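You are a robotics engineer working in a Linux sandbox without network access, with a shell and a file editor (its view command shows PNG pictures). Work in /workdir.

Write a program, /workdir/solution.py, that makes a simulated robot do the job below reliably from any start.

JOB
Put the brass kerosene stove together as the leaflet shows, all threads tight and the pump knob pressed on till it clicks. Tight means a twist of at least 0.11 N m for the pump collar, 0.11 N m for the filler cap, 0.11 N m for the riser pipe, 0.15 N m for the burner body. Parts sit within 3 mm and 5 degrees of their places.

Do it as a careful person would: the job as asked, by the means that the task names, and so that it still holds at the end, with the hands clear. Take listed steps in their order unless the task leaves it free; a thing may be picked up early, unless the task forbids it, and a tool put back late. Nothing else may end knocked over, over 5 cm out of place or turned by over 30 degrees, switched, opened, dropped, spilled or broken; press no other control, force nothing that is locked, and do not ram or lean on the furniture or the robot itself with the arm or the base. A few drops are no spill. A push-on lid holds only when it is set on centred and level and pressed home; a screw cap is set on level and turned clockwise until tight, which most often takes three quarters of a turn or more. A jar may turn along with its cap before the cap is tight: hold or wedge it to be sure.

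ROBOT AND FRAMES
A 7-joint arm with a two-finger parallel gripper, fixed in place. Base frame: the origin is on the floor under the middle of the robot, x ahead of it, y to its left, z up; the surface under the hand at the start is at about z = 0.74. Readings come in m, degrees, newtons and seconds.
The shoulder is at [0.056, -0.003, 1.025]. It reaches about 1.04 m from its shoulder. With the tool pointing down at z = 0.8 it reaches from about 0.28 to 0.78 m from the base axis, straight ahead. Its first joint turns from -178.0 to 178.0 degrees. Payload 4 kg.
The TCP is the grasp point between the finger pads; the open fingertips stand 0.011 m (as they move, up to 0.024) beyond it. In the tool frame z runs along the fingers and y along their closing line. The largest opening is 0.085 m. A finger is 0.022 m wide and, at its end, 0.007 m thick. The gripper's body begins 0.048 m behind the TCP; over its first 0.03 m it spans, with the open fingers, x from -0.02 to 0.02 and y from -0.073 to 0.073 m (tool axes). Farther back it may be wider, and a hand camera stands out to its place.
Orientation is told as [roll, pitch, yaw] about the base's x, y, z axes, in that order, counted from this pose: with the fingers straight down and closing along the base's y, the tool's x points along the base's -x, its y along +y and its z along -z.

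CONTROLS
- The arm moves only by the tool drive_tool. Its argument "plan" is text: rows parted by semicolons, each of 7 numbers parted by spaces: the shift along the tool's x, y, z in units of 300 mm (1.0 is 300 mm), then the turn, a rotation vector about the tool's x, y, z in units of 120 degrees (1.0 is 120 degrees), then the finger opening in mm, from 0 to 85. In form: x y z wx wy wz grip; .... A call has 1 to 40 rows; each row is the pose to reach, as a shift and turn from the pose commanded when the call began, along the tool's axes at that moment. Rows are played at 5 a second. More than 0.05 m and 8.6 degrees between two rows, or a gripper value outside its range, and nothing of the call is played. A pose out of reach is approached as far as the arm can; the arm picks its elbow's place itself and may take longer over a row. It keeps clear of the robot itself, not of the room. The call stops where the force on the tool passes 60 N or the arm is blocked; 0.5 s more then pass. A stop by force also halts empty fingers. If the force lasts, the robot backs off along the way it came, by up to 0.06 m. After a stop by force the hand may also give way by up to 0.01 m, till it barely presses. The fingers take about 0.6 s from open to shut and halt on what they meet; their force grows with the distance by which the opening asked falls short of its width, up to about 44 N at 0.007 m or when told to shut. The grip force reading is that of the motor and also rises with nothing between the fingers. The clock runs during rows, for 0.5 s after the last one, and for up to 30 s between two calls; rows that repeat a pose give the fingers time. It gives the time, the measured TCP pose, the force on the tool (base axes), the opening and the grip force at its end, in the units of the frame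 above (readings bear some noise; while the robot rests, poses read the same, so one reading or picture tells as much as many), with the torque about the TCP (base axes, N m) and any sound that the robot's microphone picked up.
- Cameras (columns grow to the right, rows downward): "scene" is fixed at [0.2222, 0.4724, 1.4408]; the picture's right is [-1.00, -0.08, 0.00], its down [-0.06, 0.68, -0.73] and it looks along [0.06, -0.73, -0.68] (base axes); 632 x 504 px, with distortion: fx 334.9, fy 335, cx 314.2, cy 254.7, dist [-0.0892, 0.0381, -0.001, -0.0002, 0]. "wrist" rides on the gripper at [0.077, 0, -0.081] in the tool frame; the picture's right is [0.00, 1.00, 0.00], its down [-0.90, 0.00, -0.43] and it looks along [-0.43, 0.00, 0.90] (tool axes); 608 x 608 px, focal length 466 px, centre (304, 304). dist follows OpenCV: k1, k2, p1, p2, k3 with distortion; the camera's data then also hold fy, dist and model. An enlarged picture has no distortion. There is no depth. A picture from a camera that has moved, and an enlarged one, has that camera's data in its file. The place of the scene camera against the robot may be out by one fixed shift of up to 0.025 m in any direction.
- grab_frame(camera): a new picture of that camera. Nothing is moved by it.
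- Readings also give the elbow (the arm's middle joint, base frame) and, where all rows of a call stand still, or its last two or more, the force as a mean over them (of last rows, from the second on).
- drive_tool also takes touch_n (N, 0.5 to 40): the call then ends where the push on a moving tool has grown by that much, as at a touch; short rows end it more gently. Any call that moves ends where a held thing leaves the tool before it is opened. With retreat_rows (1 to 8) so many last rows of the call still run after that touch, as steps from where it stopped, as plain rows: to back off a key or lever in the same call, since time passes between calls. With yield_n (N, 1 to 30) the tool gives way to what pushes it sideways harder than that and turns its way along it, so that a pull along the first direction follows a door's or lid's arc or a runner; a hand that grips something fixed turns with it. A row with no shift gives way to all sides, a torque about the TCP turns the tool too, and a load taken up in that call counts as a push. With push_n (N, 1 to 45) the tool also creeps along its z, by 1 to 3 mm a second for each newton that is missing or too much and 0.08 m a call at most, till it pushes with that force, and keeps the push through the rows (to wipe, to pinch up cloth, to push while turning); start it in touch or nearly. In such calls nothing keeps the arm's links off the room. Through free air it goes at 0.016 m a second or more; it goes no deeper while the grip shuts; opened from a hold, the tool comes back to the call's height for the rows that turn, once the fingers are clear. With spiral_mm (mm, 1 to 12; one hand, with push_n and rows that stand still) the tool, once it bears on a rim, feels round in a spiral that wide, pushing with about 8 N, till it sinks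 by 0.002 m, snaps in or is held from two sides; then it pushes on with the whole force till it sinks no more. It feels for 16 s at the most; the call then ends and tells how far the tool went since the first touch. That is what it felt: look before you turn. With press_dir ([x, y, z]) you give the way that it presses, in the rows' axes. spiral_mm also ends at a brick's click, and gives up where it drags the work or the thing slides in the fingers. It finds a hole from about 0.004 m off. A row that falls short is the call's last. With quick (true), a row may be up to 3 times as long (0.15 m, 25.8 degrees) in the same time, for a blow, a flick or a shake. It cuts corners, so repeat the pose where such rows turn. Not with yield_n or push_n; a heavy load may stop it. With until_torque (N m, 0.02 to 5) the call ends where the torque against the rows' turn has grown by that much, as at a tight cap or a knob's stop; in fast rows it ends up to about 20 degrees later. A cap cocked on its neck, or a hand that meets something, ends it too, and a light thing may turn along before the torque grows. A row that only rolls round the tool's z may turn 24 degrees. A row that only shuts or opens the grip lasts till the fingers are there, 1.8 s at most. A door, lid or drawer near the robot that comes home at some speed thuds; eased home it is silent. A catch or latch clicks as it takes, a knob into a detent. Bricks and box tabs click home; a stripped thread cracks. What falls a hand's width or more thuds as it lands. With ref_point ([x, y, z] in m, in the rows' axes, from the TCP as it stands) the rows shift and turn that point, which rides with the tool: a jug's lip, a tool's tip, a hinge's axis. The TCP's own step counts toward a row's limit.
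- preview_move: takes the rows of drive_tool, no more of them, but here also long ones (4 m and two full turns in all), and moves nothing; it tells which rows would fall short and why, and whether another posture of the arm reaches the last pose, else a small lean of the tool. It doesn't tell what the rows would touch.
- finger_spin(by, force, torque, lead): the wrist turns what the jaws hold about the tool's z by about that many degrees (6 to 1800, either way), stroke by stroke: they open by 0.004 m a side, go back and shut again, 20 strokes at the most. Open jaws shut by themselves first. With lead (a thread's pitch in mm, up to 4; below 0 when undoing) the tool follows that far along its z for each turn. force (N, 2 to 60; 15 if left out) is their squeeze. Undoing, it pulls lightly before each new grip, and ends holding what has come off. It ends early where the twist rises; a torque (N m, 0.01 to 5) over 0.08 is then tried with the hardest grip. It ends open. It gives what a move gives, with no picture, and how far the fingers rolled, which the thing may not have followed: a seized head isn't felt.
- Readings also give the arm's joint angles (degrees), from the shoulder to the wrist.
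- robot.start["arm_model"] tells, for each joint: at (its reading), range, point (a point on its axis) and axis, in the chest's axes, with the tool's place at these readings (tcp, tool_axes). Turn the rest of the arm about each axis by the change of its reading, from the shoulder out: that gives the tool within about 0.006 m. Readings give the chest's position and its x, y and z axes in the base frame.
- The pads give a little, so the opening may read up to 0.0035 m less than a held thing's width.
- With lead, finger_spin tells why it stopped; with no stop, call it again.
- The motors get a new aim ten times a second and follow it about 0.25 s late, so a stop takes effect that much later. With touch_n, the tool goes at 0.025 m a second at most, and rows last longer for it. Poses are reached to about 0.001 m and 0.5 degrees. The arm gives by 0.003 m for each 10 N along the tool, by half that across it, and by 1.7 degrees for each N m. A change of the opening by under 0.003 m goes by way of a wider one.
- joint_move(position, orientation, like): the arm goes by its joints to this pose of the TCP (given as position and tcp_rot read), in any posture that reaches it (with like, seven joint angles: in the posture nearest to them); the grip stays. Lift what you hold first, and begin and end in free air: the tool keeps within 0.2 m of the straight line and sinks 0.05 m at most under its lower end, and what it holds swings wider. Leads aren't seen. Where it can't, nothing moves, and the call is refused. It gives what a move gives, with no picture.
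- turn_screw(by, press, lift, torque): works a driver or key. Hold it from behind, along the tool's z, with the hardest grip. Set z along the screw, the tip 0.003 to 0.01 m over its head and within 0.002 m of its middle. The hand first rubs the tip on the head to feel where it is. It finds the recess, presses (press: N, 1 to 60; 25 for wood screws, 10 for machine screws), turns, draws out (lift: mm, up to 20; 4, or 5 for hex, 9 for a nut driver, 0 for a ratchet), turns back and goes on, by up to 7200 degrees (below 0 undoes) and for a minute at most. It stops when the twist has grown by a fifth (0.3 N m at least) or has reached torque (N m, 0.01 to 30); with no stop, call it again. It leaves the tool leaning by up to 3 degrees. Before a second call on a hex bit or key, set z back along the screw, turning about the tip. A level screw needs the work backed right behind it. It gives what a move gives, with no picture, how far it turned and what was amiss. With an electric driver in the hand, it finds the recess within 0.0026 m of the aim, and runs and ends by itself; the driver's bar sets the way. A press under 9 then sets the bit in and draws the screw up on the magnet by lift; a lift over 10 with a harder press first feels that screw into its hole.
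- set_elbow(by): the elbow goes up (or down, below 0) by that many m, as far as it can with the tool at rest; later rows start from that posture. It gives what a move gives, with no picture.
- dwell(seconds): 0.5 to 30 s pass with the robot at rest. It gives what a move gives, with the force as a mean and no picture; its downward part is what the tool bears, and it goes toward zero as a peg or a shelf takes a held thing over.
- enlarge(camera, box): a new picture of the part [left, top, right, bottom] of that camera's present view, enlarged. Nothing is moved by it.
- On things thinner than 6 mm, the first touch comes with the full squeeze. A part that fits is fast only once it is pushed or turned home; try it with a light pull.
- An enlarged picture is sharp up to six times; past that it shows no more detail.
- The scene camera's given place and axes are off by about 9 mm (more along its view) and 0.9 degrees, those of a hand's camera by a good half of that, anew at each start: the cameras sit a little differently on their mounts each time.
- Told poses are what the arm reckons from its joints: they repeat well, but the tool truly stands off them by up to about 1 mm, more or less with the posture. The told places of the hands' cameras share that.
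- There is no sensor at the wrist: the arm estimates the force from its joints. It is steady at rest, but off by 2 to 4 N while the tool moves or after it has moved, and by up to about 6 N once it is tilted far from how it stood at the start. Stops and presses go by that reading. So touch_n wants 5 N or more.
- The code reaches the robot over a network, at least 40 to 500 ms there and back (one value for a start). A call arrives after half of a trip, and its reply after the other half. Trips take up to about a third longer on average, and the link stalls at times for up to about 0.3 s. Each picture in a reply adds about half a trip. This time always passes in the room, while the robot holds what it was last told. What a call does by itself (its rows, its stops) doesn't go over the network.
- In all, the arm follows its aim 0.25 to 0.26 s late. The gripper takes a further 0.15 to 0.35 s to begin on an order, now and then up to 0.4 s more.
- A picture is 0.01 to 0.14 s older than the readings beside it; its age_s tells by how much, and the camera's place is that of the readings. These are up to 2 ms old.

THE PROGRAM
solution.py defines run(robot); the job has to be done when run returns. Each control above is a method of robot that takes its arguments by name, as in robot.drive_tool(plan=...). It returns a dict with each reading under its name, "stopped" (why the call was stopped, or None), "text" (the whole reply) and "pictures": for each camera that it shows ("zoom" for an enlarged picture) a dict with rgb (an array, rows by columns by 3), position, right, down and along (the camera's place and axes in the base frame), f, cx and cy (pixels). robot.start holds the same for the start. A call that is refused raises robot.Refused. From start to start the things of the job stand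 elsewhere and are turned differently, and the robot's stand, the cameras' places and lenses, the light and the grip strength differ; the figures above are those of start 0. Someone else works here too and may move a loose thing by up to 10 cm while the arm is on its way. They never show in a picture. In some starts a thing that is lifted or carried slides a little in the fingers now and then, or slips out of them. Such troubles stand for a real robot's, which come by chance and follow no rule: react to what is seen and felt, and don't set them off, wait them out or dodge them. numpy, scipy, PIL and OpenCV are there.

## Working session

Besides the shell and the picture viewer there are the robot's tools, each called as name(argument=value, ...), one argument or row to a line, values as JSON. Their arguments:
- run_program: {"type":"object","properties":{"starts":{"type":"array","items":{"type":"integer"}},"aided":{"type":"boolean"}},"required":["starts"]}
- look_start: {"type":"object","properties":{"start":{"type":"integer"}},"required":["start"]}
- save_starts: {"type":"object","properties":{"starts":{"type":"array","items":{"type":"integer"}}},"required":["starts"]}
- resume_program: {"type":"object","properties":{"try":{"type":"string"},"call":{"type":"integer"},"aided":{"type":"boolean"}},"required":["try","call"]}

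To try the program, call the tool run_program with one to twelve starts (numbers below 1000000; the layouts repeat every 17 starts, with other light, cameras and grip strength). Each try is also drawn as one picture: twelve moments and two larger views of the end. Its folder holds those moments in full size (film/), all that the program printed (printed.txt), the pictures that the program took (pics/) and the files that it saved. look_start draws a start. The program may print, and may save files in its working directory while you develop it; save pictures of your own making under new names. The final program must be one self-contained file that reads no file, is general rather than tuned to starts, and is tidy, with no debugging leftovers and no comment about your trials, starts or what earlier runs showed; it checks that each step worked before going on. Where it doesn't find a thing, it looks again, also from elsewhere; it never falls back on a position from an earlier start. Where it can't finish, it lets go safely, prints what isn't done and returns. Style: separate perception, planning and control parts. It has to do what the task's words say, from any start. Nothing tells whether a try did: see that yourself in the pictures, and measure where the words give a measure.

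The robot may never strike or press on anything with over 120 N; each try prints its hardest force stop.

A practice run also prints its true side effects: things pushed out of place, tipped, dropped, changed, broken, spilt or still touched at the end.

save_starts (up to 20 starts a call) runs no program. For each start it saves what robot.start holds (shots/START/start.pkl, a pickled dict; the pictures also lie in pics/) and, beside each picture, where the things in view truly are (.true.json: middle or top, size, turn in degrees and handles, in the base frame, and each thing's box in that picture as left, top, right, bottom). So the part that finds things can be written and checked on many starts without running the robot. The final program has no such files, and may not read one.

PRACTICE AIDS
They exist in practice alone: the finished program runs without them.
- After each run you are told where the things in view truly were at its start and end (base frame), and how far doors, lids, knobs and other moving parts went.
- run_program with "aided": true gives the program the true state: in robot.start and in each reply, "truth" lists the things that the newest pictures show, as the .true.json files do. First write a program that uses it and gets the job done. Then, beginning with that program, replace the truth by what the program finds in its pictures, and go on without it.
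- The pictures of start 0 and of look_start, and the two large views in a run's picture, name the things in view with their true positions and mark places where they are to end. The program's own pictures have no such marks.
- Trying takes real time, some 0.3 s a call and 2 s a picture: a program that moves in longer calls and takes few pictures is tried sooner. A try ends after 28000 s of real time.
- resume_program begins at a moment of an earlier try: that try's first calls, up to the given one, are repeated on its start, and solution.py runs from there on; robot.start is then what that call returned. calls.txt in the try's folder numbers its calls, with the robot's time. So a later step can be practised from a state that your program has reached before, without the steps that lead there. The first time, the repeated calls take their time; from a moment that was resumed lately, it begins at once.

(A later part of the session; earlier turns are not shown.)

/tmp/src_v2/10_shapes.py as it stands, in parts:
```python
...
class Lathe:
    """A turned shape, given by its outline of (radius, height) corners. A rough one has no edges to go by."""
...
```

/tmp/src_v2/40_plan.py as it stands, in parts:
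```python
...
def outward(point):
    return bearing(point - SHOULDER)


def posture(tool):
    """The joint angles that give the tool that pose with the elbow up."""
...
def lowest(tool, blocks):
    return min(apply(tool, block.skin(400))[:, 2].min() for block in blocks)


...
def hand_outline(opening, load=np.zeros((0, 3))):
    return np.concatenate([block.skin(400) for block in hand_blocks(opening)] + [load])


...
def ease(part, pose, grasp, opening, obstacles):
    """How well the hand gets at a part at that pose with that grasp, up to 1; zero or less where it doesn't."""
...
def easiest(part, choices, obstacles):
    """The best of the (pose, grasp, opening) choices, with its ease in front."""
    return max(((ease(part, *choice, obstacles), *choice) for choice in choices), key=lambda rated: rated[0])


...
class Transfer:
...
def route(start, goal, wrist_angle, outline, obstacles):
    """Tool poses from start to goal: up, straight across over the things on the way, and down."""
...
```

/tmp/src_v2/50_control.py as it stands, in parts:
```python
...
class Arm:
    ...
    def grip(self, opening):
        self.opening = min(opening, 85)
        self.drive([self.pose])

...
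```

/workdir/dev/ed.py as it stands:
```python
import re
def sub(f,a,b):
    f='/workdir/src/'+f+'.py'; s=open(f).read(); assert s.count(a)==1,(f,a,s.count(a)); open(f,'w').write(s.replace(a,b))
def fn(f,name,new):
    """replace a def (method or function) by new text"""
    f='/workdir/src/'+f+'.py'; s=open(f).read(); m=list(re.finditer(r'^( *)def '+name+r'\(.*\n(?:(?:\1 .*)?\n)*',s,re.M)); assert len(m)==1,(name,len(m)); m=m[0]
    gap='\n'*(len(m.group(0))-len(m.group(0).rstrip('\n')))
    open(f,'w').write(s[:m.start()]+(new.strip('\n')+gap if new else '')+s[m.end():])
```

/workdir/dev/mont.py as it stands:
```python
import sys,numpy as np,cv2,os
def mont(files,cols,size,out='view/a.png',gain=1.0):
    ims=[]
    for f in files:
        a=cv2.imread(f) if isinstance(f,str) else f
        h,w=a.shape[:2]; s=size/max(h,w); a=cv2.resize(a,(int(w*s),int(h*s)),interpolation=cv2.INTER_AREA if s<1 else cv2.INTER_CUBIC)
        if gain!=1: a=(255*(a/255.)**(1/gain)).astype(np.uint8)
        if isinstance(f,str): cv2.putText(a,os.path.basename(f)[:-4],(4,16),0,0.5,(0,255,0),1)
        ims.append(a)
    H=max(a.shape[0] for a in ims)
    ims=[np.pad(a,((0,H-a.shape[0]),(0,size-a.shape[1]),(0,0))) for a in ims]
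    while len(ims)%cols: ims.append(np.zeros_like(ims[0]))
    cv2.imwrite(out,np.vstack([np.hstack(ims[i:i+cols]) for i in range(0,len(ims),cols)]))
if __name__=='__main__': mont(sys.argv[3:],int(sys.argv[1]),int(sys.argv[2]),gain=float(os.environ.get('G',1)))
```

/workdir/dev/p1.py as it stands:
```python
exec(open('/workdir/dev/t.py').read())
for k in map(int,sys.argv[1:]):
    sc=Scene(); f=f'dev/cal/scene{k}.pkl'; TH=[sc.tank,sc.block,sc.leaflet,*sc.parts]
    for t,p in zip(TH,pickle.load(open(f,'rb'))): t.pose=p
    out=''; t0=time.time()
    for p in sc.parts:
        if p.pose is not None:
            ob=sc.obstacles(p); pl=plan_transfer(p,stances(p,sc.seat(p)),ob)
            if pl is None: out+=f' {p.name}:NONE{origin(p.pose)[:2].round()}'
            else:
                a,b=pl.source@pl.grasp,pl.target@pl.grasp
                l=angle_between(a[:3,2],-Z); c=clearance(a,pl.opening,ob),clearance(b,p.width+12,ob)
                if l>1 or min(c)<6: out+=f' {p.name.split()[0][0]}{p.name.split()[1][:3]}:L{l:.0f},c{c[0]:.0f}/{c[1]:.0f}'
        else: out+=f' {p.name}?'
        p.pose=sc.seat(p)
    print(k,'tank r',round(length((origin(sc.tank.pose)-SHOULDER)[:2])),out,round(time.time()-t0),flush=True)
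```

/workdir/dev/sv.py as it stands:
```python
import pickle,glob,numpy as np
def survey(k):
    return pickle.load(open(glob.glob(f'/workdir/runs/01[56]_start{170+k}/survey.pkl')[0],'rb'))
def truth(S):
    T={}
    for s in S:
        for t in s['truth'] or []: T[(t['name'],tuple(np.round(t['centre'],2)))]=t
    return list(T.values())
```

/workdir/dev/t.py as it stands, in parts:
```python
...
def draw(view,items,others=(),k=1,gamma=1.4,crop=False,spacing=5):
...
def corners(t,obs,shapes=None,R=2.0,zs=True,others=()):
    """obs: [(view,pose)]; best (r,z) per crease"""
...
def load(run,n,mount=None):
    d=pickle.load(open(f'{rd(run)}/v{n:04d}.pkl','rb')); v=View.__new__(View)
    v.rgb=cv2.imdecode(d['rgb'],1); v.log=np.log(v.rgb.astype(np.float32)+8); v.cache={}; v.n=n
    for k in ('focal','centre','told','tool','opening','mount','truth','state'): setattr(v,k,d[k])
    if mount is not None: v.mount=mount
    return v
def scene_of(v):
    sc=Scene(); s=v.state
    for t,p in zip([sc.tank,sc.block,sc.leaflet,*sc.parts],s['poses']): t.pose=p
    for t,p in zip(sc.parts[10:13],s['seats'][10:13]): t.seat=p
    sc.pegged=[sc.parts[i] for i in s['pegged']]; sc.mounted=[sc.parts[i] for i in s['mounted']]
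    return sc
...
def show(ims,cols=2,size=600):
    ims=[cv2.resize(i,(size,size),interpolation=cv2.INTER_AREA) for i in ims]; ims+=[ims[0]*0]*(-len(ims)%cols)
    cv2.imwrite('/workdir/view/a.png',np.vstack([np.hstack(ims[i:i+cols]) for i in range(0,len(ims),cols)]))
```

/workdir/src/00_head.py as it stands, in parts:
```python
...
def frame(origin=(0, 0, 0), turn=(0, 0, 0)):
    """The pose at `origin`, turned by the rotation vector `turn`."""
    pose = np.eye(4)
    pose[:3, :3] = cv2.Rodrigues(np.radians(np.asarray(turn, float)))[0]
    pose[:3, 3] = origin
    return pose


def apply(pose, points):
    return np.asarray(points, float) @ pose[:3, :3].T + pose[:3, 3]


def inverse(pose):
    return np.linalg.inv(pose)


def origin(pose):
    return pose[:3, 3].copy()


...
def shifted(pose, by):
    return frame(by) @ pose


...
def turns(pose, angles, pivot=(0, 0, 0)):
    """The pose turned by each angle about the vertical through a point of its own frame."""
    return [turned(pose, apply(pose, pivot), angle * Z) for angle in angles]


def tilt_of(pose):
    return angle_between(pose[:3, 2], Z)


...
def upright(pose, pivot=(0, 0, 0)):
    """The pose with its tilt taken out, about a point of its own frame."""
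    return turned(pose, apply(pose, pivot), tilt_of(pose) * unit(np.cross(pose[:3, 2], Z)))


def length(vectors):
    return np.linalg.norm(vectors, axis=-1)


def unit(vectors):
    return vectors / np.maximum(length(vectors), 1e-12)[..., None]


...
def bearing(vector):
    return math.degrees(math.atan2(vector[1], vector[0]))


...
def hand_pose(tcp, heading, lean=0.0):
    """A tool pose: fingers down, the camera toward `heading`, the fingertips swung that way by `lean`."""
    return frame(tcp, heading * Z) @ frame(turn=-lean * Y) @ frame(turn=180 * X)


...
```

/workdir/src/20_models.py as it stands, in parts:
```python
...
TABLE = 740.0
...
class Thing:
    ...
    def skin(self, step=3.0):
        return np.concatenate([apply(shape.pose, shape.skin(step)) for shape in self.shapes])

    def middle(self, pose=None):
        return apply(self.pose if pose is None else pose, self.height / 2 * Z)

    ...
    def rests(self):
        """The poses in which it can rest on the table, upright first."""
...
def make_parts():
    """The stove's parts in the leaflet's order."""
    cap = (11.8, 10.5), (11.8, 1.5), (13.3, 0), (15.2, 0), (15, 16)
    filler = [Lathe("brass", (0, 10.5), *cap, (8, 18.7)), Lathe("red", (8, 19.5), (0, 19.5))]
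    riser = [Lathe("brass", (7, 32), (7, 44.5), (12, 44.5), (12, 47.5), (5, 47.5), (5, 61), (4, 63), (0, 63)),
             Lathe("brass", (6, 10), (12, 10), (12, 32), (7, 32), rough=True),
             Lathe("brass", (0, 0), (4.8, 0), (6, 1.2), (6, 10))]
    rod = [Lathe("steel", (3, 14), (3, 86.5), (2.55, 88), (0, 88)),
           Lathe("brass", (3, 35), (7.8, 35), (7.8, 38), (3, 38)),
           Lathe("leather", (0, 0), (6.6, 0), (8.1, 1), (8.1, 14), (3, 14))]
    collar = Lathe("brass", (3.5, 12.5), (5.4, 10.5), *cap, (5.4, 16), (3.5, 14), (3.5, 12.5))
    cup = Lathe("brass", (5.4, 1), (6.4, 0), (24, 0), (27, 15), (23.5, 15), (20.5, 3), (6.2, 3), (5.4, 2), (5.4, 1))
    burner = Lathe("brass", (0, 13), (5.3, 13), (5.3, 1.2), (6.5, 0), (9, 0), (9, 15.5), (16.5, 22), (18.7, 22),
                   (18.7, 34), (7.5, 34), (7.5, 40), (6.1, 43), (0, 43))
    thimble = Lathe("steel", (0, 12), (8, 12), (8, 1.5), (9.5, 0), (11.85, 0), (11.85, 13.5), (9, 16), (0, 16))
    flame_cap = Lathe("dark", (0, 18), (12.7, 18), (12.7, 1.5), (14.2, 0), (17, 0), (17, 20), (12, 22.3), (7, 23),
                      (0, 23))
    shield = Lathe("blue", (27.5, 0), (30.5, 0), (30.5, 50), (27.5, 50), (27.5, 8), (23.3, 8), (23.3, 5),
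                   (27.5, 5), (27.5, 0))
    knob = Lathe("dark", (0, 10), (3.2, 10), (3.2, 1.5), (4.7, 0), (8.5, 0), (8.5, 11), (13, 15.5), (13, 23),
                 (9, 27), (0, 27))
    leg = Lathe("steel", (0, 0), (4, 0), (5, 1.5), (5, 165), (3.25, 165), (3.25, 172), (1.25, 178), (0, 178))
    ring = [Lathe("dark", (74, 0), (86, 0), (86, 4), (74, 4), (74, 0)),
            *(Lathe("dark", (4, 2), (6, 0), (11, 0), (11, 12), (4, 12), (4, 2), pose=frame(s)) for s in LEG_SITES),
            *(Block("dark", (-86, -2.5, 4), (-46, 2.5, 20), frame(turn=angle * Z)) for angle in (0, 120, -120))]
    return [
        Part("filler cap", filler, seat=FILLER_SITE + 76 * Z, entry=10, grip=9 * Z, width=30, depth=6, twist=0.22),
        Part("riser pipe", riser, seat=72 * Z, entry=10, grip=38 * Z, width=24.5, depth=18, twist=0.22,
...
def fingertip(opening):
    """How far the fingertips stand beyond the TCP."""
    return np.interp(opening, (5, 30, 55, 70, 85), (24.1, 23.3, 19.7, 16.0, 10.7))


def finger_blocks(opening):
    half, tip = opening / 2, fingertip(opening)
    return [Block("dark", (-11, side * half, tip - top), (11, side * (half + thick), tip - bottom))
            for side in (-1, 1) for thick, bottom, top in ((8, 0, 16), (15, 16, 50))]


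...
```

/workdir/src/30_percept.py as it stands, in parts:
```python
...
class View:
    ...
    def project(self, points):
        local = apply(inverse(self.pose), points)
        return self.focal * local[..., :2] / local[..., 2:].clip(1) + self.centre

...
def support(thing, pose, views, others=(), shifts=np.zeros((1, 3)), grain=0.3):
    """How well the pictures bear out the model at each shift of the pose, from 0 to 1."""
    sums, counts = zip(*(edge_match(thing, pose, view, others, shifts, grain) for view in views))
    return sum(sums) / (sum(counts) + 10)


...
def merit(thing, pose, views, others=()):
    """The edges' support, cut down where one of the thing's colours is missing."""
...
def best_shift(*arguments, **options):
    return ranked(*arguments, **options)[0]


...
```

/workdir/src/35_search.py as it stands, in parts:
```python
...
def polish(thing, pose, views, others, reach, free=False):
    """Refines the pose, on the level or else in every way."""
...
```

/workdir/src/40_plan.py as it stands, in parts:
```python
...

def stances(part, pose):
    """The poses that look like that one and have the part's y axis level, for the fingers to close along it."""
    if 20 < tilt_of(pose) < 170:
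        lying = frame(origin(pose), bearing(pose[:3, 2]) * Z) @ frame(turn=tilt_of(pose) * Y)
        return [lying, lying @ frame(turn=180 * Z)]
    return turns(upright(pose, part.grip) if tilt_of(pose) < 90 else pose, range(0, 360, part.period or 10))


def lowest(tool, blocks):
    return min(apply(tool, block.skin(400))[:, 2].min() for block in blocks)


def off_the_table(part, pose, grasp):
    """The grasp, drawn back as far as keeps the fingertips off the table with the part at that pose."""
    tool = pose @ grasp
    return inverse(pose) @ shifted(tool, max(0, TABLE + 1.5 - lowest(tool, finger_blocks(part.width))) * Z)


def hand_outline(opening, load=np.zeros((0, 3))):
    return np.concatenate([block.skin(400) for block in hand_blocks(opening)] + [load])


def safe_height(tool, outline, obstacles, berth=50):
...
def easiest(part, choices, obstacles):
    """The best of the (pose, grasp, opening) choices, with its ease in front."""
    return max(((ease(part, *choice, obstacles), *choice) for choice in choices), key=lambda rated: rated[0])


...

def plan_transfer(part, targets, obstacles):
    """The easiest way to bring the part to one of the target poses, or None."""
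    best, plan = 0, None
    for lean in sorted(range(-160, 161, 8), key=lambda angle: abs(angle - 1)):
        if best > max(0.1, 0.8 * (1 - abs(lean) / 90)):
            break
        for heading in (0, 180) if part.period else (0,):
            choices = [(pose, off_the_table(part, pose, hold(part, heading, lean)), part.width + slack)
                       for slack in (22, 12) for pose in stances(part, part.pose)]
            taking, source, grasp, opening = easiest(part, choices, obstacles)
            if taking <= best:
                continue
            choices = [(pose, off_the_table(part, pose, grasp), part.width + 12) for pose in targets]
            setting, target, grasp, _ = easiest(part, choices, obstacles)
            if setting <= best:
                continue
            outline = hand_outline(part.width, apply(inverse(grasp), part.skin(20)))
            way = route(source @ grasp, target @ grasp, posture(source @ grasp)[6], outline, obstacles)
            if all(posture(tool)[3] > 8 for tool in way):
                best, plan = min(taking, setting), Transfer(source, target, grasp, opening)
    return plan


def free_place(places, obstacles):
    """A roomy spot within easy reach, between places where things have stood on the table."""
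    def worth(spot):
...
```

```bash
cat /tmp/a.txt /tmp/b.txt
```

```text
1:2 pump rod t91 z7: rank None merits [0.27, 0.24] 35s | t0>174 err [-4. -4. -1.] m 0.01/0.11 4s
1:4 spirit cup t0 z78: rank 0 merits [0.76, 0.35, 0.32] 17s | t0>1 err [-1.  1. -1.] m 0.65/0.65 8s
1:5 burner body t142 z21: rank 0 merits [0.76, 0.29, 0.28] 43s | t143>143 err [ 1.  1. -0.] m 0.65/0.65 8s
1:7 flame cap t10 z96: rank 0 merits [0.8, 0.5, 0.47] 10s | t10>10 err [0. 2. 0.] m 0.86/0.86 7s
1:9 pump knob t73 z12: rank 0 merits [0.53, 0.38, 0.3] 14s | t71>73 err [0. 1. 0.] m 0.56/0.56 5s
1:10 stove leg t90 z5: rank 0 merits [0.51, 0.39, 0.29] 21s | t90>90 err [-0.  1. -0.] m 0.61/0.61 3s
1:11 stove leg t90 z5: rank 0 merits [0.5, 0.35, 0.33] 16s | t90>90 err [-0.  1. -1.] m 0.54/0.54 2s
1:12 stove leg t64 z43: rank 0 merits [0.46, 0.34, 0.34] 16s | t62>64 err [ 0.  1. -0.] m 0.61/0.61 3s
2:0 filler cap t180 z10: rank 0 merits [0.77, 0.41, 0.36] 8s | t179>180 err [ 0. -1. -0.] m 0.58/0.58 5s
2:1 riser pipe t89 z60: rank 0 merits [0.5, 0.45, 0.32] 16s | t89>89 err [-0. -2. -1.] m 0.64/0.64 5s
2:2 pump rod t91 z7: rank None merits [] 27s | t0>6 err [ 7.  1. -2.] m 0.00/0.23 3s
2:5 burner body t0 z92: rank 0 merits [0.61, 0.41, 0.4] 30s | t0>1 err [ 1. -1. -1.] m 0.55/0.55 6s
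2:7 flame cap t180 z12: rank 0 merits [0.74, 0.29, 0.28] 7s | t179>179 err [ 0. -1.  1.] m 0.61/0.61 5s
2:9 pump knob t71 z12: rank 1 merits [0.29, 0.28, 0.25] 9s | t74>73 err [ 1. -1.  2.] m 0.17/0.17 4s
2:11 stove leg t90 z5: rank 0 merits [0.58, 0.4, 0.37] 14s | t90>90 err [-1. -1. -0.] m 0.62/0.62 2s
2:12 stove leg t90 z5: rank 1 merits [0.56, 0.52, 0.45] 16s | t89>90 err [-0. -1.  0.] m 0.64/0.64 2s
7:1 riser pipe t89 z60: rank 0 merits [0.54, 0.35, 0.33] 13s | t89>88 err [-1.  0. -1.] m 0.59/0.59 4s
7:3 pump collar t12 z77: rank 0 merits [0.79, 0.43, 0.4] 7s | t10>12 err [-1.  0.  0.] m 0.72/0.72 5s
7:6 burner thimble t180 z68: rank None merits [0.34, 0.34, 0.33] 7s | t0>180 err [-1.  0.  0.] m 0.61/0.61 4s
7:9 pump knob t77 z12: rank 2 merits [0.32, 0.31, 0.29] 11s | t74>77 err [-1. -1.  0.] m 0.41/0.41 5s
7:10 stove leg t90 z5: rank None merits [0.5, 0.5, 0.49] 16s | t0>7 err [-6. -4. -8.] m 0.18/0.21 2s
7:11 stove leg t108 z29: rank 0 merits [0.55, 0.44, 0.35] 12s | t108>108 err [-1. -0. -0.] m 0.50/0.50 2s
7:12 stove leg t90 z5: rank 0 merits [0.59, 0.4, 0.38] 14s | t90>90 err [-1.  0. -0.] m 0.59/0.59 3s
7:13 pan ring t10 z84: rank 0 merits [0.39, 0.33, 0.23] 45s | t2>10 err [ 9.  1. -1.] m 0.79/0.79 18s
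11:0 filler cap t90 z15: rank 0 merits [0.54, 0.42, 0.29] 11s | t92>90 err [ 1. -1.  0.] m 0.57/0.57 6s
11:1 riser pipe t89 z12: rank 1 merits [0.31, 0.28, 0.25] 16s | t89>89 err [ 1. -1. -0.] m 0.56/0.56 5s
11:2 pump rod t91 z7: rank 0 merits [0.29] 31s | t91>92 err [-0. -2. -0.] m 0.27/0.27 5s
11:3 pump collar t166 z74: rank 0 merits [0.44, 0.36, 0.33] 14s | t177>166 err [ 0. -1. -0.] m 0.51/0.51 8s
11:5 burner body t142 z21: rank 0 merits [0.59, 0.29, 0.25] 40s | t142>142 err [ 1. -1. -0.] m 0.53/0.53 6s
11:9 pump knob t180 z13: rank 0 merits [0.65, 0.32, 0.25] 15s | t179>180 err [ 0. -1.  1.] m 0.79/0.79 5s
11:10 stove leg t90 z5: rank 0 merits [0.52, 0.32, 0.3] 17s | t90>90 err [ 1. -1. -0.] m 0.49/0.49 3s
11:11 stove leg t90 z5: rank 0 merits [0.58, 0.43, 0.35] 21s | t90>90 err [ 0. -2. -0.] m 0.53/0.53 3s
11:12 stove leg t90 z53: rank 0 merits [0.57, 0.37, 0.45] 18s | t91>90 err [ 1. -2.  0.] m 0.54/0.54 3s
6:1 riser pipe t89 z12: rank 1 merits [0.38, 0.37, 0.37] 13s | t88>88 err [ 1. -1. -0.] m 0.58/0.58 5s
6:2 pump rod t0 z114: rank 1 merits [0.38, 0.34, 0.24] 29s | t1>0 err [1. 0. 2.] m 0.33/0.64 4s
6:4 spirit cup t77 z24: rank 0 merits [0.44, 0.34, 0.31] 13s | t78>77 err [ 1. -1. -0.] m 0.57/0.57 6s
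6:5 burner body t63 z17: rank 0 merits [0.63, 0.31, 0.29] 15s | t64>63 err [ 1. -1.  0.] m 0.49/0.49 5s
6:6 burner thimble t90 z12: rank 0 merits [0.35, 0.25, 0.24] 6s COINC | t1>31 err [ 3. -0.  3.] m 0.36/0.36 2s
6:10 stove leg t90 z5: rank 0 merits [0.56, 0.4, 0.35] 18s | t88>90 err [ 1. -1.  0.] m 0.62/0.62 2s
6:11 stove leg t90 z5: rank 0 merits [0.77, 0.53, 0.47] 15s | t90>90 err [1. 0. 0.] m 0.62/0.62 2s
6:12 stove leg t90 z5: rank 6 merits [0.6, 0.59, 0.4] 16s | t88>90 err [ 1. -1.  1.] m 0.32/0.32 2s
6:13 pan ring t29 z55: rank 0 merits [0.71, 0.3, 0.29] 45s | t29>29 err [ 9.  3. -5.] m 0.73/0.73 17s
10:3 pump collar t90 z15: rank 0 merits [0.62, 0.44, 0.35] 8s | t91>90 err [ 1. -0. -0.] m 0.68/0.68 4s
10:5 burner body t142 z21: rank 0 merits [0.51, 0.37, 0.32] 26s | t145>142 err [ 1. -1. -0.] m 0.65/0.65 6s
10:7 flame cap t180 z12: rank 0 merits [0.78, 0.3, 0.26] 7s | t179>180 err [ 1.  0. -0.] m 0.62/0.62 4s
10:8 wind shield t90 z31: rank 0 merits [0.85, 0.28] 19s | t91>90 err [ 1. -0. -1.] m 0.91/0.91 9s
10:10 stove leg t107 z28: rank 0 merits [0.53, 0.44, 0.39] 17s | t108>107 err [ 2. -0. -0.] m 0.55/0.55 2s
10:11 stove leg t90 z5: rank 0 merits [0.62, 0.45, 0.39] 18s | t90>90 err [ 2.  0. -0.] m 0.60/0.60 2s
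10:12 stove leg t94 z11: rank None merits [0.45, 0.42, 0.39] 17s | t0>173 err [-4.  9. -7.] m 0.06/0.10 2s
```

```bash
cd /workdir && export OMP_NUM_THREADS=1 && cat > dev/d7.py <<'EOF'
exec(open('/workdir/dev/t.py').read())
I=[]
for a in sys.argv[1:]:
    k,i=a.split(':'); d=f'runs/026_start{k}'; o=[o for o in pickle.load(open(d+'/drops.pkl','rb')) if o['index']==int(i)][0]
    near=[load(d[5:],n) for n in o['near']]; sc=scene_of(near[0]); p=sc.parts[int(i)]
    f=f'{d}/fit{i}.pkl'
    I.append(draw(near[len(near)//2],[]))
show(I,4,400)
EOF
python3 dev/d7.py 1:2 2:2 11:2 2:9 7:10 10:12 6:12 6:6
```

```text
(no output)
```

View /workdir/view/a.png

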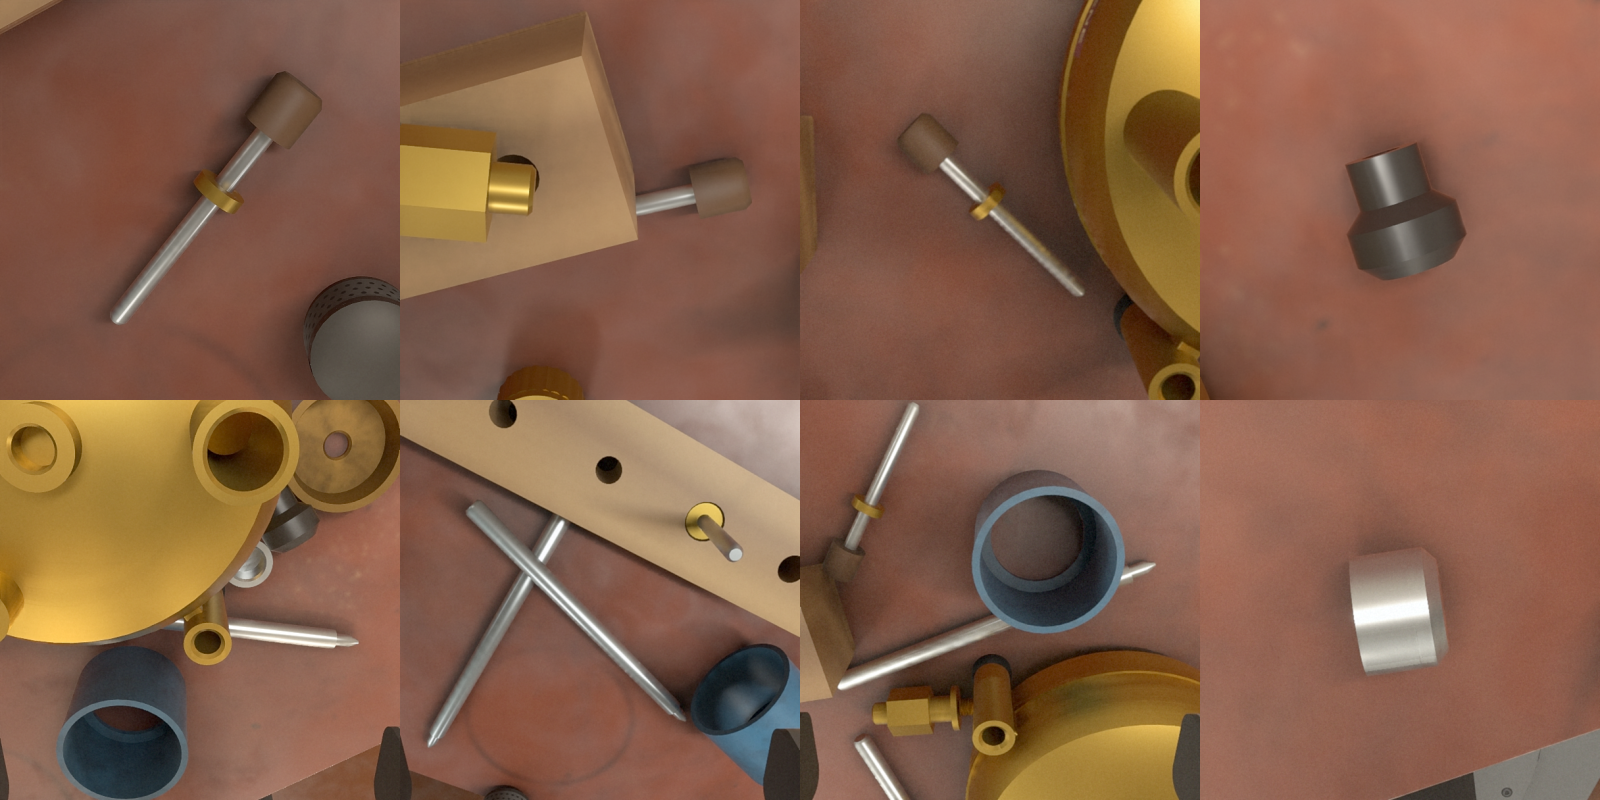

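```bash
cd /workdir && export OMP_NUM_THREADS=1 && cat > dev/d8.py <<'EOF'
exec(open('/workdir/dev/t.py').read())
I=[]
for a in sys.argv[1:]:
    k,i=a.split(':'); d=f'runs/026_start{k}'; o=[o for o in pickle.load(open(d+'/drops.pkl','rb')) if o['index']==int(i)][0]
    near=[load(d[5:],n) for n in o['near']]; sc=scene_of(near[0]); p=sc.parts[int(i)]
    poses=[frame(o['c'],h*Z)@frame(turn=o['truth']['tilt']*Y)@frame(-p.height/2*Z) for h in range(0,360,2)]
    T=best_shift(p,poses,near,4,1,axes=(X,Y,Z)); T=polish(p,T,near,[],1,True)
    print(a,o['truth'],support(p,T,near),merit(p,T,near),p.middle(T)-o['c'],tilt_of(T)); corners(p,[(v,T) for v in near],R=2.5)
    I.append(draw(near[len(near)//2],[(p,T)],crop=True,k=2,spacing=6))
show(I,3,500)
EOF
python3 dev/d8.py 1:2 11:2 2:9 7:9 1:9 6:6
```

```text
1:2 {'name': 'pump rod', 'centre': [0.36, 0.301, 0.747], 'size': [0.016, 0.016, 0.088], 'yaw': 143.0, 'tilt': 91, 'foot_top_z': [0.738, 0.757]} [0.25] 0.24799054805557424 [-0.95  0.6   0.73] 90.88622920736853
pump rod 0 (2.55,88)->(1.15,87.1) 0.78 (3,14)->(1.55,14.6) 0.72
pump rod 1 (3,35)->(5.50,39.8) 0.56 (3,38)->(2.55,39.0) 0.65 (7.8,35)->(7.45,35.0) 0.54 (7.8,38)->(7.40,39.0) 0.57
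pump rod 2 (3,14)->(1.55,14.6) 0.72 (6.6,0)->(6.60,-1.0) 0.50 (8.1,1)->(6.60,-1.0) 0.53 (8.1,14)->(8.00,15.0) 0.55
11:2 {'name': 'pump rod', 'centre': [0.415, -0.029, 0.747], 'size': [0.016, 0.016, 0.088], 'yaw': -33.0, 'tilt': 91, 'foot_top_z': [0.738, 0.757]} [0.23] 0.2281086037215746 [ 0.34 -1.24  0.52] 91.25222088943971
pump rod 0 (2.55,88)->(1.00,87.3) 0.71 (3,14)->(0.50,14.2) 0.96
pump rod 1 (3,35)->(2.90,35.3) 0.55 (3,38)->(4.90,38.7) 0.60 (7.8,35)->(7.20,35.1) 0.54 (7.8,38)->(7.40,39.2) 0.52
pump rod 2 (3,14)->(0.50,14.2) 0.96 (6.6,0)->(6.30,-0.8) 0.52 (8.1,1)->(6.40,-0.8) 0.45 (8.1,14)->(8.05,15.1) 0.45
2:9 {'name': 'pump knob', 'centre': [0.626, 0.016, 0.752], 'size': [0.026, 0.026, 0.027], 'yaw': -108.0, 'tilt': 71, 'foot_top_z': [0.731, 0.772]} [0.49] 0.49202805467436583 [ 0.01 -1.02 -0.27] 70.53705975641974
pump knob 0 (4.7,0)->(2.20,-0.0) 0.87 (8.5,0)->(8.30,-0.1) 0.56 (8.5,11)->(8.25,11.0) 0.44 (9,27)->(8.80,27.0) 0.46 (13,15.5)->(12.90,15.0) 0.49 (13,23)->(12.85,23.0) 0.35
7:9 {'name': 'pump knob', 'centre': [0.401, -0.258, 0.752], 'size': [0.026, 0.026, 0.027], 'yaw': 74.0, 'tilt': 77, 'foot_top_z': [0.731, 0.773]} [0.39] 0.39043767913586347 [-1.11 -0.56 -0.  ] 76.98009254884349
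pump knob 0 (8.5,0)->(8.80,0.1) 0.34 (8.5,11)->(6.00,15.1) 0.59 (9,27)->(8.95,27.0) 0.45 (13,15.5)->(13.00,15.0) 0.48 (13,23)->(13.05,23.1) 0.39
1:9 {'name': 'pump knob', 'centre': [0.475, -0.031, 0.752], 'size': [0.026, 0.026, 0.027], 'yaw': -50.0, 'tilt': 73, 'foot_top_z': [0.731, 0.773]} [0.56] 0.5589722222553732 [0.3 1.2 0.1] 73.20368823381904
pump knob 0 (4.7,0)->(4.10,-0.0) 0.74 (8.5,0)->(8.50,-0.0) 0.56 (8.5,11)->(8.55,11.0) 0.51 (9,27)->(8.95,27.0) 0.56 (13,15.5)->(12.95,15.0) 0.56 (13,23)->(13.00,23.0) 0.42
6:6 {'name': 'burner thimble', 'centre': [0.358, 0.126, 0.752], 'size': [0.024, 0.024, 0.016], 'yaw': -148.0, 'tilt': 90, 'foot_top_z': [0.738, 0.765]} [0.56] 0.5580158754208658 [ 1.41  0.06 -0.87] 90.00463037065764
burner thimble 0 (8,1.5)->(7.90,1.1) 0.58 (9,16)->(8.95,16.0) 0.41 (9.5,0)->(8.45,1.4) 0.53 (11.85,0)->(12.35,-0.4) 0.45 (11.85,13.5)->(12.45,13.8) 0.38
```

View /workdir/view/a.png

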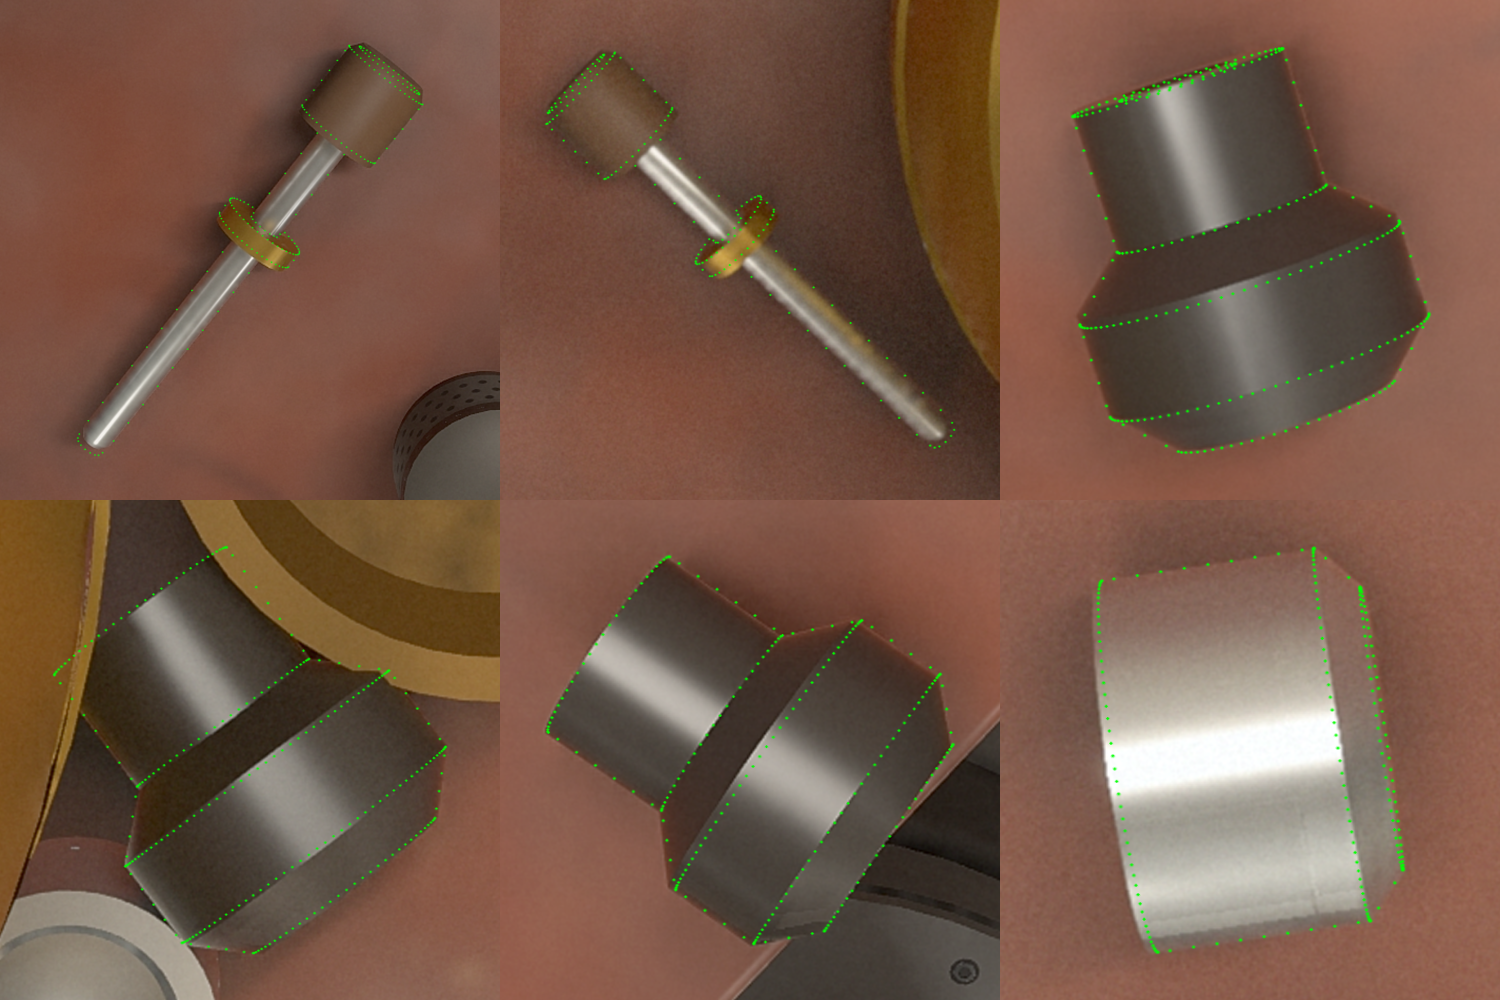

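```bash
cd /workdir && export OMP_NUM_THREADS=1 && cat > /tmp/e.py <<'EOF'
import sys; sys.path.append('/workdir/dev')
from ed import *
sub('20_models','''    rod = [Lathe("steel", (3, 14), (3, 86.5), (2.55, 88), (0, 88)),
           Lathe("brass", (3, 35), (7.8, 35), (7.8, 38), (3, 38)),
           Lathe("leather", (0, 0), (6.6, 0), (8.1, 1), (8.1, 14), (3, 14))]''','''    rod = [Lathe("steel", (3, 16), (3, 86.5), (2.55, 88), (0, 88)),
           Lathe("brass", (3, 36), (7.4, 36), (7.4, 40), (3, 40)),
           Lathe("leather", (0, 0), (6.5, 0), (8, 1.5), (8, 16), (3, 16))]''')
sub('20_models','(13, 15.5), (13, 23)','(13, 15), (13, 23)')
EOF
python3 /tmp/e.py; grep -h "w [0-9]" runs/025_start5/log.txt | awk '{for(i=1;i<=NF;i++) if($i=="w") print $(i+1)}' | uniq | tr '\n' ' '; cat > /tmp/q.py <<'EOF'
exec(open('/workdir/dev/t.py').read())
I=[]
for a in ('1:2','11:2'):
    k,i=a.split(':'); d=f'runs/026_start{k}'; o=[o for o in pickle.load(open(d+'/drops.pkl','rb')) if o['index']==int(i)][0]
    near=[load(d[5:],n) for n in o['near']]; sc=scene_of(near[0]); p=sc.parts[int(i)]
    poses=[frame(o['c'],h*Z)@frame(turn=o['truth']['tilt']*Y)@frame(-p.height/2*Z) for h in range(0,360,2)]
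    T=best_shift(p,poses,near,4,1,axes=(X,Y,Z)); T=polish(p,T,near,[],1,True)
    print(a,support(p,T,near)); corners(p,[(v,T) for v in near],R=1)
    for v in near:
        im=draw(v,[(p,T)],k=6,spacing=3); c=(v.project(apply(T,84*Z))+.5)*6
        I.append(cv2.getRectSubPix(im,(500,500),tuple(c)))
show(I,3,400)
EOF
python3 /tmp/q.py
```

```text
85.2 52.4 52.0 52.4 29.5 42.8 44.9 42.0 36.7 26.0 36.7 38.9 39.6 36.4 28.3 6.0 18.0 52.0 30.4 29.5 42.8 44.9 42.0 76.0 52.0 65.5 59.5 37.9 37.6 49.6 56.4 55.6 49.6 46.4 23.2 36.4 56.4 33.6 46.4 83.5 60.7 60.4 73.6 48.4 25.6 37.9 31.9 9.6 22.1 9.6 22.1 31.9 9.6 22.1 26.8 6.0 16.8 1:2 [0.64]
pump rod 0 (2.55,88)->(1.55,88.1) 0.73 (3,16)->(2.05,15.8) 0.71
pump rod 1 (3,36)->(2.15,36.3) 0.53 (3,40)->(2.50,40.0) 0.65 (7.4,36)->(7.45,36.0) 0.54 (7.4,40)->(7.40,40.0) 0.58
pump rod 2 (3,16)->(2.05,15.8) 0.71 (6.5,0)->(6.50,0.0) 0.51 (8,1.5)->(7.00,0.1) 0.45 (8,16)->(7.95,16.0) 0.56
11:2 [0.51]
pump rod 0 (2.55,88)->(1.65,88.1) 0.68 (3,16)->(2.00,15.5) 0.81
pump rod 1 (3,36)->(2.90,36.2) 0.55 (3,40)->(2.10,39.4) 0.59 (7.4,36)->(7.15,36.0) 0.54 (7.4,40)->(7.40,40.0) 0.52
pump rod 2 (3,16)->(2.00,15.5) 0.81 (6.5,0)->(6.25,0.1) 0.53 (8,1.5)->(7.00,0.0) 0.39 (8,16)->(7.95,16.0) 0.46
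```

View /workdir/view/a.png

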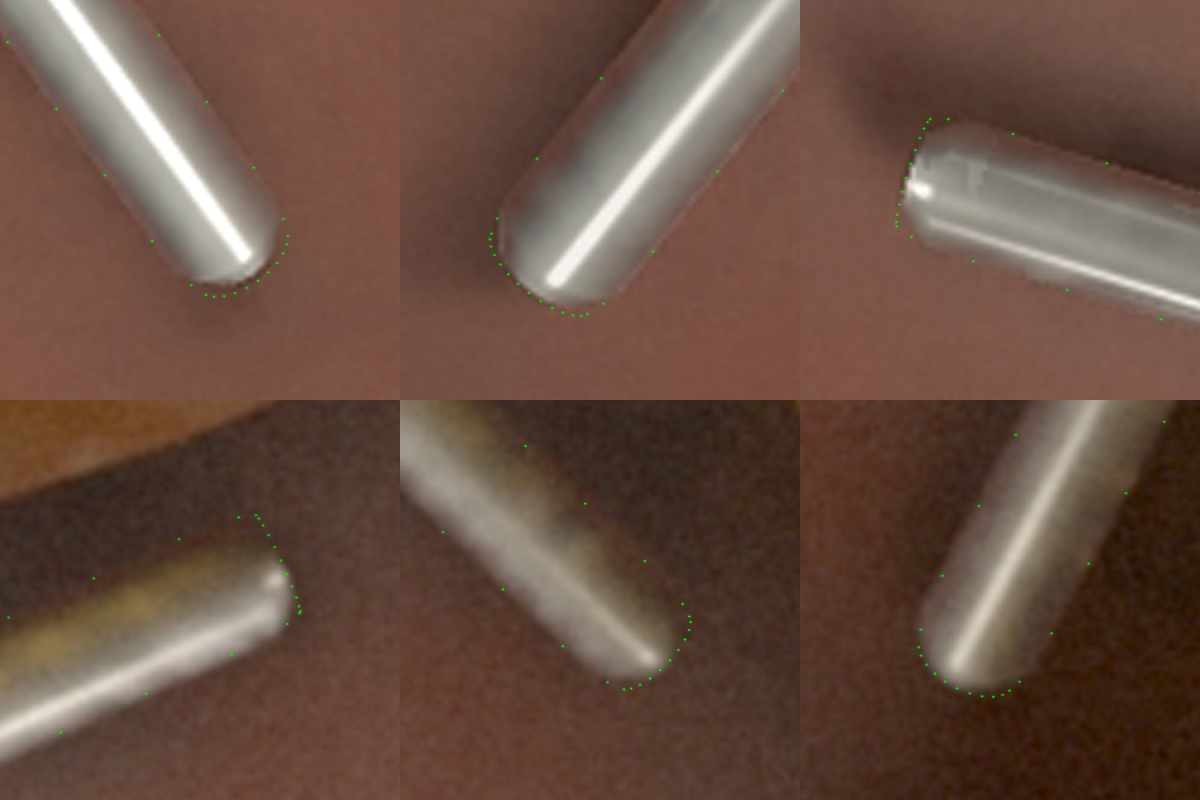

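```bash
cd /workdir && export OMP_NUM_THREADS=1 && for d in runs/024* runs/025*; do grep -E "TRUE MOVE|=====" $d/log.txt | grep -B1 "TRUE MOVE" | sed "s|^|${d:5} |" | cut -c1-150; done | grep -v -- "--$" | head -40; python3 - <<'EOF'
exec(open('/workdir/dev/t.py').read())
v=load('25_5',int(sorted(glob.glob('runs/025_start5/v*.pkl'))[20][-8:-4]))
for n,T in v.truth.items(): print(n,T[0]['size'])
for p in make_parts(): print(p.name,[round(tilt_of(r)) for r in p.rests()])
EOF
```

```text
024_start2 164 ===== burner thimble 419
024_start2 166 TRUE MOVE burner thimble [0.72, -0.024, 0.748] [0.706, -0.076, 0.748] yaw -58.0 -61.0 tilt 0
024_start4 109 ===== pump collar 269
024_start4 113 TRUE MOVE pump collar [0.709, -0.064, 0.748] [0.768, -0.047, 0.748] yaw 126.0 131.0 tilt 0
024_start4 114 TRUE MOVE pump collar [0.768, -0.047, 0.748] [0.786, -0.042, 0.748] yaw 131.0 132.0 tilt 0
024_start5 298 ===== pan ring 587
024_start5 299 TRUE MOVE pan ring [0.867, 0.206, 0.75] [0.894, 0.176, 0.75] yaw -45.0 -46.0 tilt 0
024_start5 300 TRUE MOVE pan ring [0.894, 0.176, 0.75] [0.906, 0.163, 0.75] yaw -46.0 -46.0 tilt 0
024_start5 301 TRUE MOVE pan ring [0.906, 0.163, 0.75] [0.927, 0.139, 0.75] yaw -46.0 -46.0 tilt 0
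025_start13 100 ===== pump collar 440
025_start13 107 TRUE MOVE pump collar [0.422, 0.318, 0.748] [0.427, 0.315, 0.748] yaw 31.0 26.0 tilt 0
025_start13 231 ===== pump knob 855
025_start13 239 TRUE MOVE pump knob [0.558, 0.083, 0.804] [0.52, 0.256, 0.753] yaw 66.0 85.0 tilt 0
025_start4 168 ===== burner thimble 691
025_start4 176 TRUE MOVE burner thimble [0.892, 0.041, 0.797] [0.69, 0.356, 0.748] yaw 51.0 -154.0 tilt 180
025_start4 227 TRUE MOVE burner thimble [0.545, 0.223, 0.93] [0.655, -0.058, 0.748] yaw -163.0 55.0 tilt 180
025_start4 281 TRUE MOVE burner thimble [0.657, -0.059, 0.781] [0.659, -0.058, 0.748] yaw 60.0 60.0 tilt 179
025_start4 317 TRUE MOVE burner thimble [0.559, 0.23, 0.914] [0.666, 0.281, 0.754] yaw 94.0 116.0 tilt 20
025_start4 318 TRUE MOVE burner thimble [0.666, 0.281, 0.754] [0.663, 0.287, 0.748] yaw 116.0 120.0 tilt 0
stove leg [0.01, 0.01, 0.178]
pump knob [0.026, 0.026, 0.027]
pump rod [0.016, 0.016, 0.088]
flame cap [0.034, 0.034, 0.024]
wind shield [0.061, 0.061, 0.05]
filler cap [0.031, 0.03, 0.02]
pump collar [0.031, 0.03, 0.016]
spirit cup [0.054, 0.054, 0.015]
burner thimble [0.024, 0.024, 0.016]
pan ring [0.185, 0.19, 0.02]
peg block [0.23, 0.05, 0.048]
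stove tank [0.185, 0.187, 0.125]
riser pipe [0.026, 0.024, 0.063]
burner body [0.038, 0.038, 0.043]
leaflet [0.42, 0.193, 0.265]
filler cap [0, 91, 180]
riser pipe [0, 90, 180]
pump rod [0, 92, 180]
pump collar [0, 91, 180]
spirit cup [0, 78, 180]
burner body [0, 66, 90, 145, 180]
burner thimble [0, 90, 180]
flame cap [0, 90, 180]
wind shield [0, 90, 180]
pump knob [0, 73, 135, 180]
stove leg [0, 90, 180]
stove leg [0, 90, 180]
stove leg [0, 90, 180]
pan ring [0]
```

```bash
cd /workdir && export OMP_NUM_THREADS=1 && cat > /tmp/e.py <<'EOF'
import sys; sys.path.append('/workdir/dev')
from ed import *
# ---- planning
fn('40_plan','hold','''
def hold(part, heading, lean, grip):
    """The tool's pose in the part's frame when it grips there, with that heading and that lean to the part's axis."""
    sine, cosine = math.sin(math.radians(lean)), math.cos(math.radians(lean))
    aside = 8 * sine if cosine > 0.3 else 0
    depth = part.depth + 5 * (part.slim and abs(lean) > 20)
    beyond = (depth - (11 - abs(aside)) * abs(sine)) / cosine if cosine > 0.3 else 5
    return hand_pose(grip, heading, lean) @ frame((aside, 0, min(beyond, depth) - fingertip(part.width)))


def grasps(part, lean):
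    """The ways to hold the part with that lean. A long part would swing unless it is held near its middle."""
    if part.height > 100 and abs(lean) > 28:
        return [hold(part, 0, lean, share * part.height * Z) for share in (0.58, 0.7, 0.42)]
    return [hold(part, heading, lean, part.grip) for heading in ((0, 180) if part.period else (0,))]
''')
fn('40_plan','stances','''
def stances(part, pose):
    """The poses that look like that one and have the part's y axis about level, for the fingers to close along it."""
    if tilt_of(pose) < 4:
        pose = upright(pose, part.grip)
    elif not part.period:
        pose = frame(origin(pose), bearing(pose[:3, 2]) * Z) @ frame(turn=tilt_of(pose) * Y)
    alike = [pose @ frame(turn=angle * Z) for angle in range(0, 360, part.period or 10)]
    return [pose for pose in alike if abs(pose[2, 1]) < 0.36]


def resting_places(part, place):
    """Lists of poses in which the part can be put on the table there: standing, lying, or else well tipped."""
    rests = [rest for rest in part.rests()[:2] if tilt_of(rest) > 4 or not part.peg]
    if not part.period:
        tipped = frame(turn=60 * Y)
        rests.append(shifted(tipped, (TABLE - apply(tipped, part.skin())[:, 2].min()) * Z))
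    for rest in rests:
        rest = shifted(rest, (place - part.middle(rest)) * (1, 1, 0))
        headings = outward(place) + np.array([-120, -90, 90, 120]) if tilt_of(rest) > 4 else [0, 40, 80][:1 + 2 * bool(part.period)]
        yield [pose for lying in turns(rest, headings, part.height / 2 * Z) for pose in stances(part, lying)]
''')
fn('40_plan','off_the_table','''
def off_the_table(part, pose, grasp):
    """The grasp, drawn back as far as keeps the fingertips off the table with the part at that pose."""
    tool = pose @ grasp
    fingers = finger_blocks(part.width) + finger_blocks(part.width + 22)
    up = unit(Z - tool[2, 1] * tool[:3, 1])
    return inverse(pose) @ shifted(tool, max(0, TABLE + 1.5 - lowest(tool, fingers)) * up / up[2])
''')
fn('40_plan','plan_transfer','''
def plan_transfer(part, targets, obstacles):
    """The easiest way to bring the part to one of the target poses, or None."""
    def choices(poses, grasp, slacks):
        drawn = [(pose, off_the_table(part, pose, grasp)) for pose in poses]
        return [(*choice, part.width + slack) for slack in slacks for choice in drawn
                if length(origin(choice[1]) - origin(ideal)) < 0.5 * part.depth + 5 * part.slim]

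    best, plan = 0, None
    for lean in sorted(range(-176, 177, 8), key=lambda angle: abs(angle - 1)):
        if best > max(0.1, 0.8 * (1 - abs(lean) / 90)):
            break
        for ideal in grasps(part, lean):
            taking, source, grasp, opening = easiest(part, choices(stances(part, part.pose), ideal, (22, 12)), obstacles)
            if taking <= best:
                continue
            setting, target, grasp, _ = easiest(part, choices(targets, grasp, [12]), obstacles)
            if setting <= best:
                continue
            outline = hand_outline(part.width, apply(inverse(grasp), part.skin(20)))
            way = route(source @ grasp, target @ grasp, posture(source @ grasp)[6], outline, obstacles)
            if all(posture(tool)[3] > 8 for tool in way):
                best, plan = min(taking, setting), Transfer(source, target, grasp, opening)
    return plan
''')
sub('40_plan','''    return max(((ease(part, *choice, obstacles), *choice) for choice in choices), key=lambda rated: rated[0])''','''    rated = ((ease(part, *choice, obstacles), *choice) for choice in choices)
    return max(rated, key=lambda choice: choice[0], default=(0, None, None, None))''')
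EOF
python3 /tmp/e.py; sed -n 1,12p dev/cal/../p1.py >/dev/null; python3 - <<'EOF'
exec(open('/workdir/dev/t.py').read())
# where the pads are against the part for each lean
for p in make_parts()[:11]:
    out=[]
    for lean in (0,24,48,64,72,80,88,112,136,160):
        g=grasps(p,lean)[0]; tip=fingertip(p.width)
        zs=np.arange(0,p.height,.25); loc=apply(inverse(g),np.outer(zs,Z)); ok=(abs(loc[:,0])<11)&(loc[:,2]<tip)&(loc[:,2]>tip-37)
        out.append(f'{lean}:{zs[ok].min():.0f}-{zs[ok].max():.0f}' if ok.any() else f'{lean}:none')
    print(p.name,p.grip[2],*out)
EOF
```

```text
filler cap 9.0 0:3-19 24:6-19 48:4-19 64:5-19 72:6-19 80:0-19 88:0-19 112:0-19 136:0-16 160:0-14
riser pipe 38.0 0:20-57 24:20-60 48:31-61 64:34-58 72:34-58 80:27-49 88:27-49 112:26-50 136:22-45 160:6-43
pump rod 78.0 0:68-88 24:64-88 48:71-88 64:74-88 72:74-88 80:67-88 88:67-88 112:66-88 136:62-85 160:46-83
pump collar 9.0 0:3-16 24:6-16 48:4-16 64:5-16 72:6-16 80:0-16 88:0-16 112:0-16 136:0-16 160:0-14
spirit cup 13.0 0:3-15 24:5-15 48:6-15 64:9-15 72:10-15 80:2-15 88:2-15 112:1-15 136:0-15 160:0-15
burner body 28.0 0:19-43 24:21-43 48:21-43 64:24-43 72:24-43 80:17-39 88:17-39 112:16-40 136:12-35 160:0-33
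burner thimble 9.0 0:3-16 24:5-16 48:3-16 64:5-16 72:6-16 80:0-16 88:0-16 112:0-16 136:0-16 160:0-14
flame cap 13.0 0:4-23 24:6-23 48:6-23 64:9-23 72:10-23 80:2-23 88:2-23 112:1-23 136:0-20 160:0-18
wind shield 40.0 0:28-50 24:30-50 48:33-50 64:36-50 72:36-50 80:29-50 88:29-50 112:28-50 136:24-47 160:8-45
pump knob 19.0 0:10-27 24:12-27 48:12-27 64:15-27 72:16-27 80:8-27 88:8-27 112:7-27 136:3-26 160:0-24
stove leg 154.0 0:143-178 24:139-178 48:96-126 64:99-123 72:100-123 80:92-114 88:92-114 112:92-115 136:88-110 160:71-108
```

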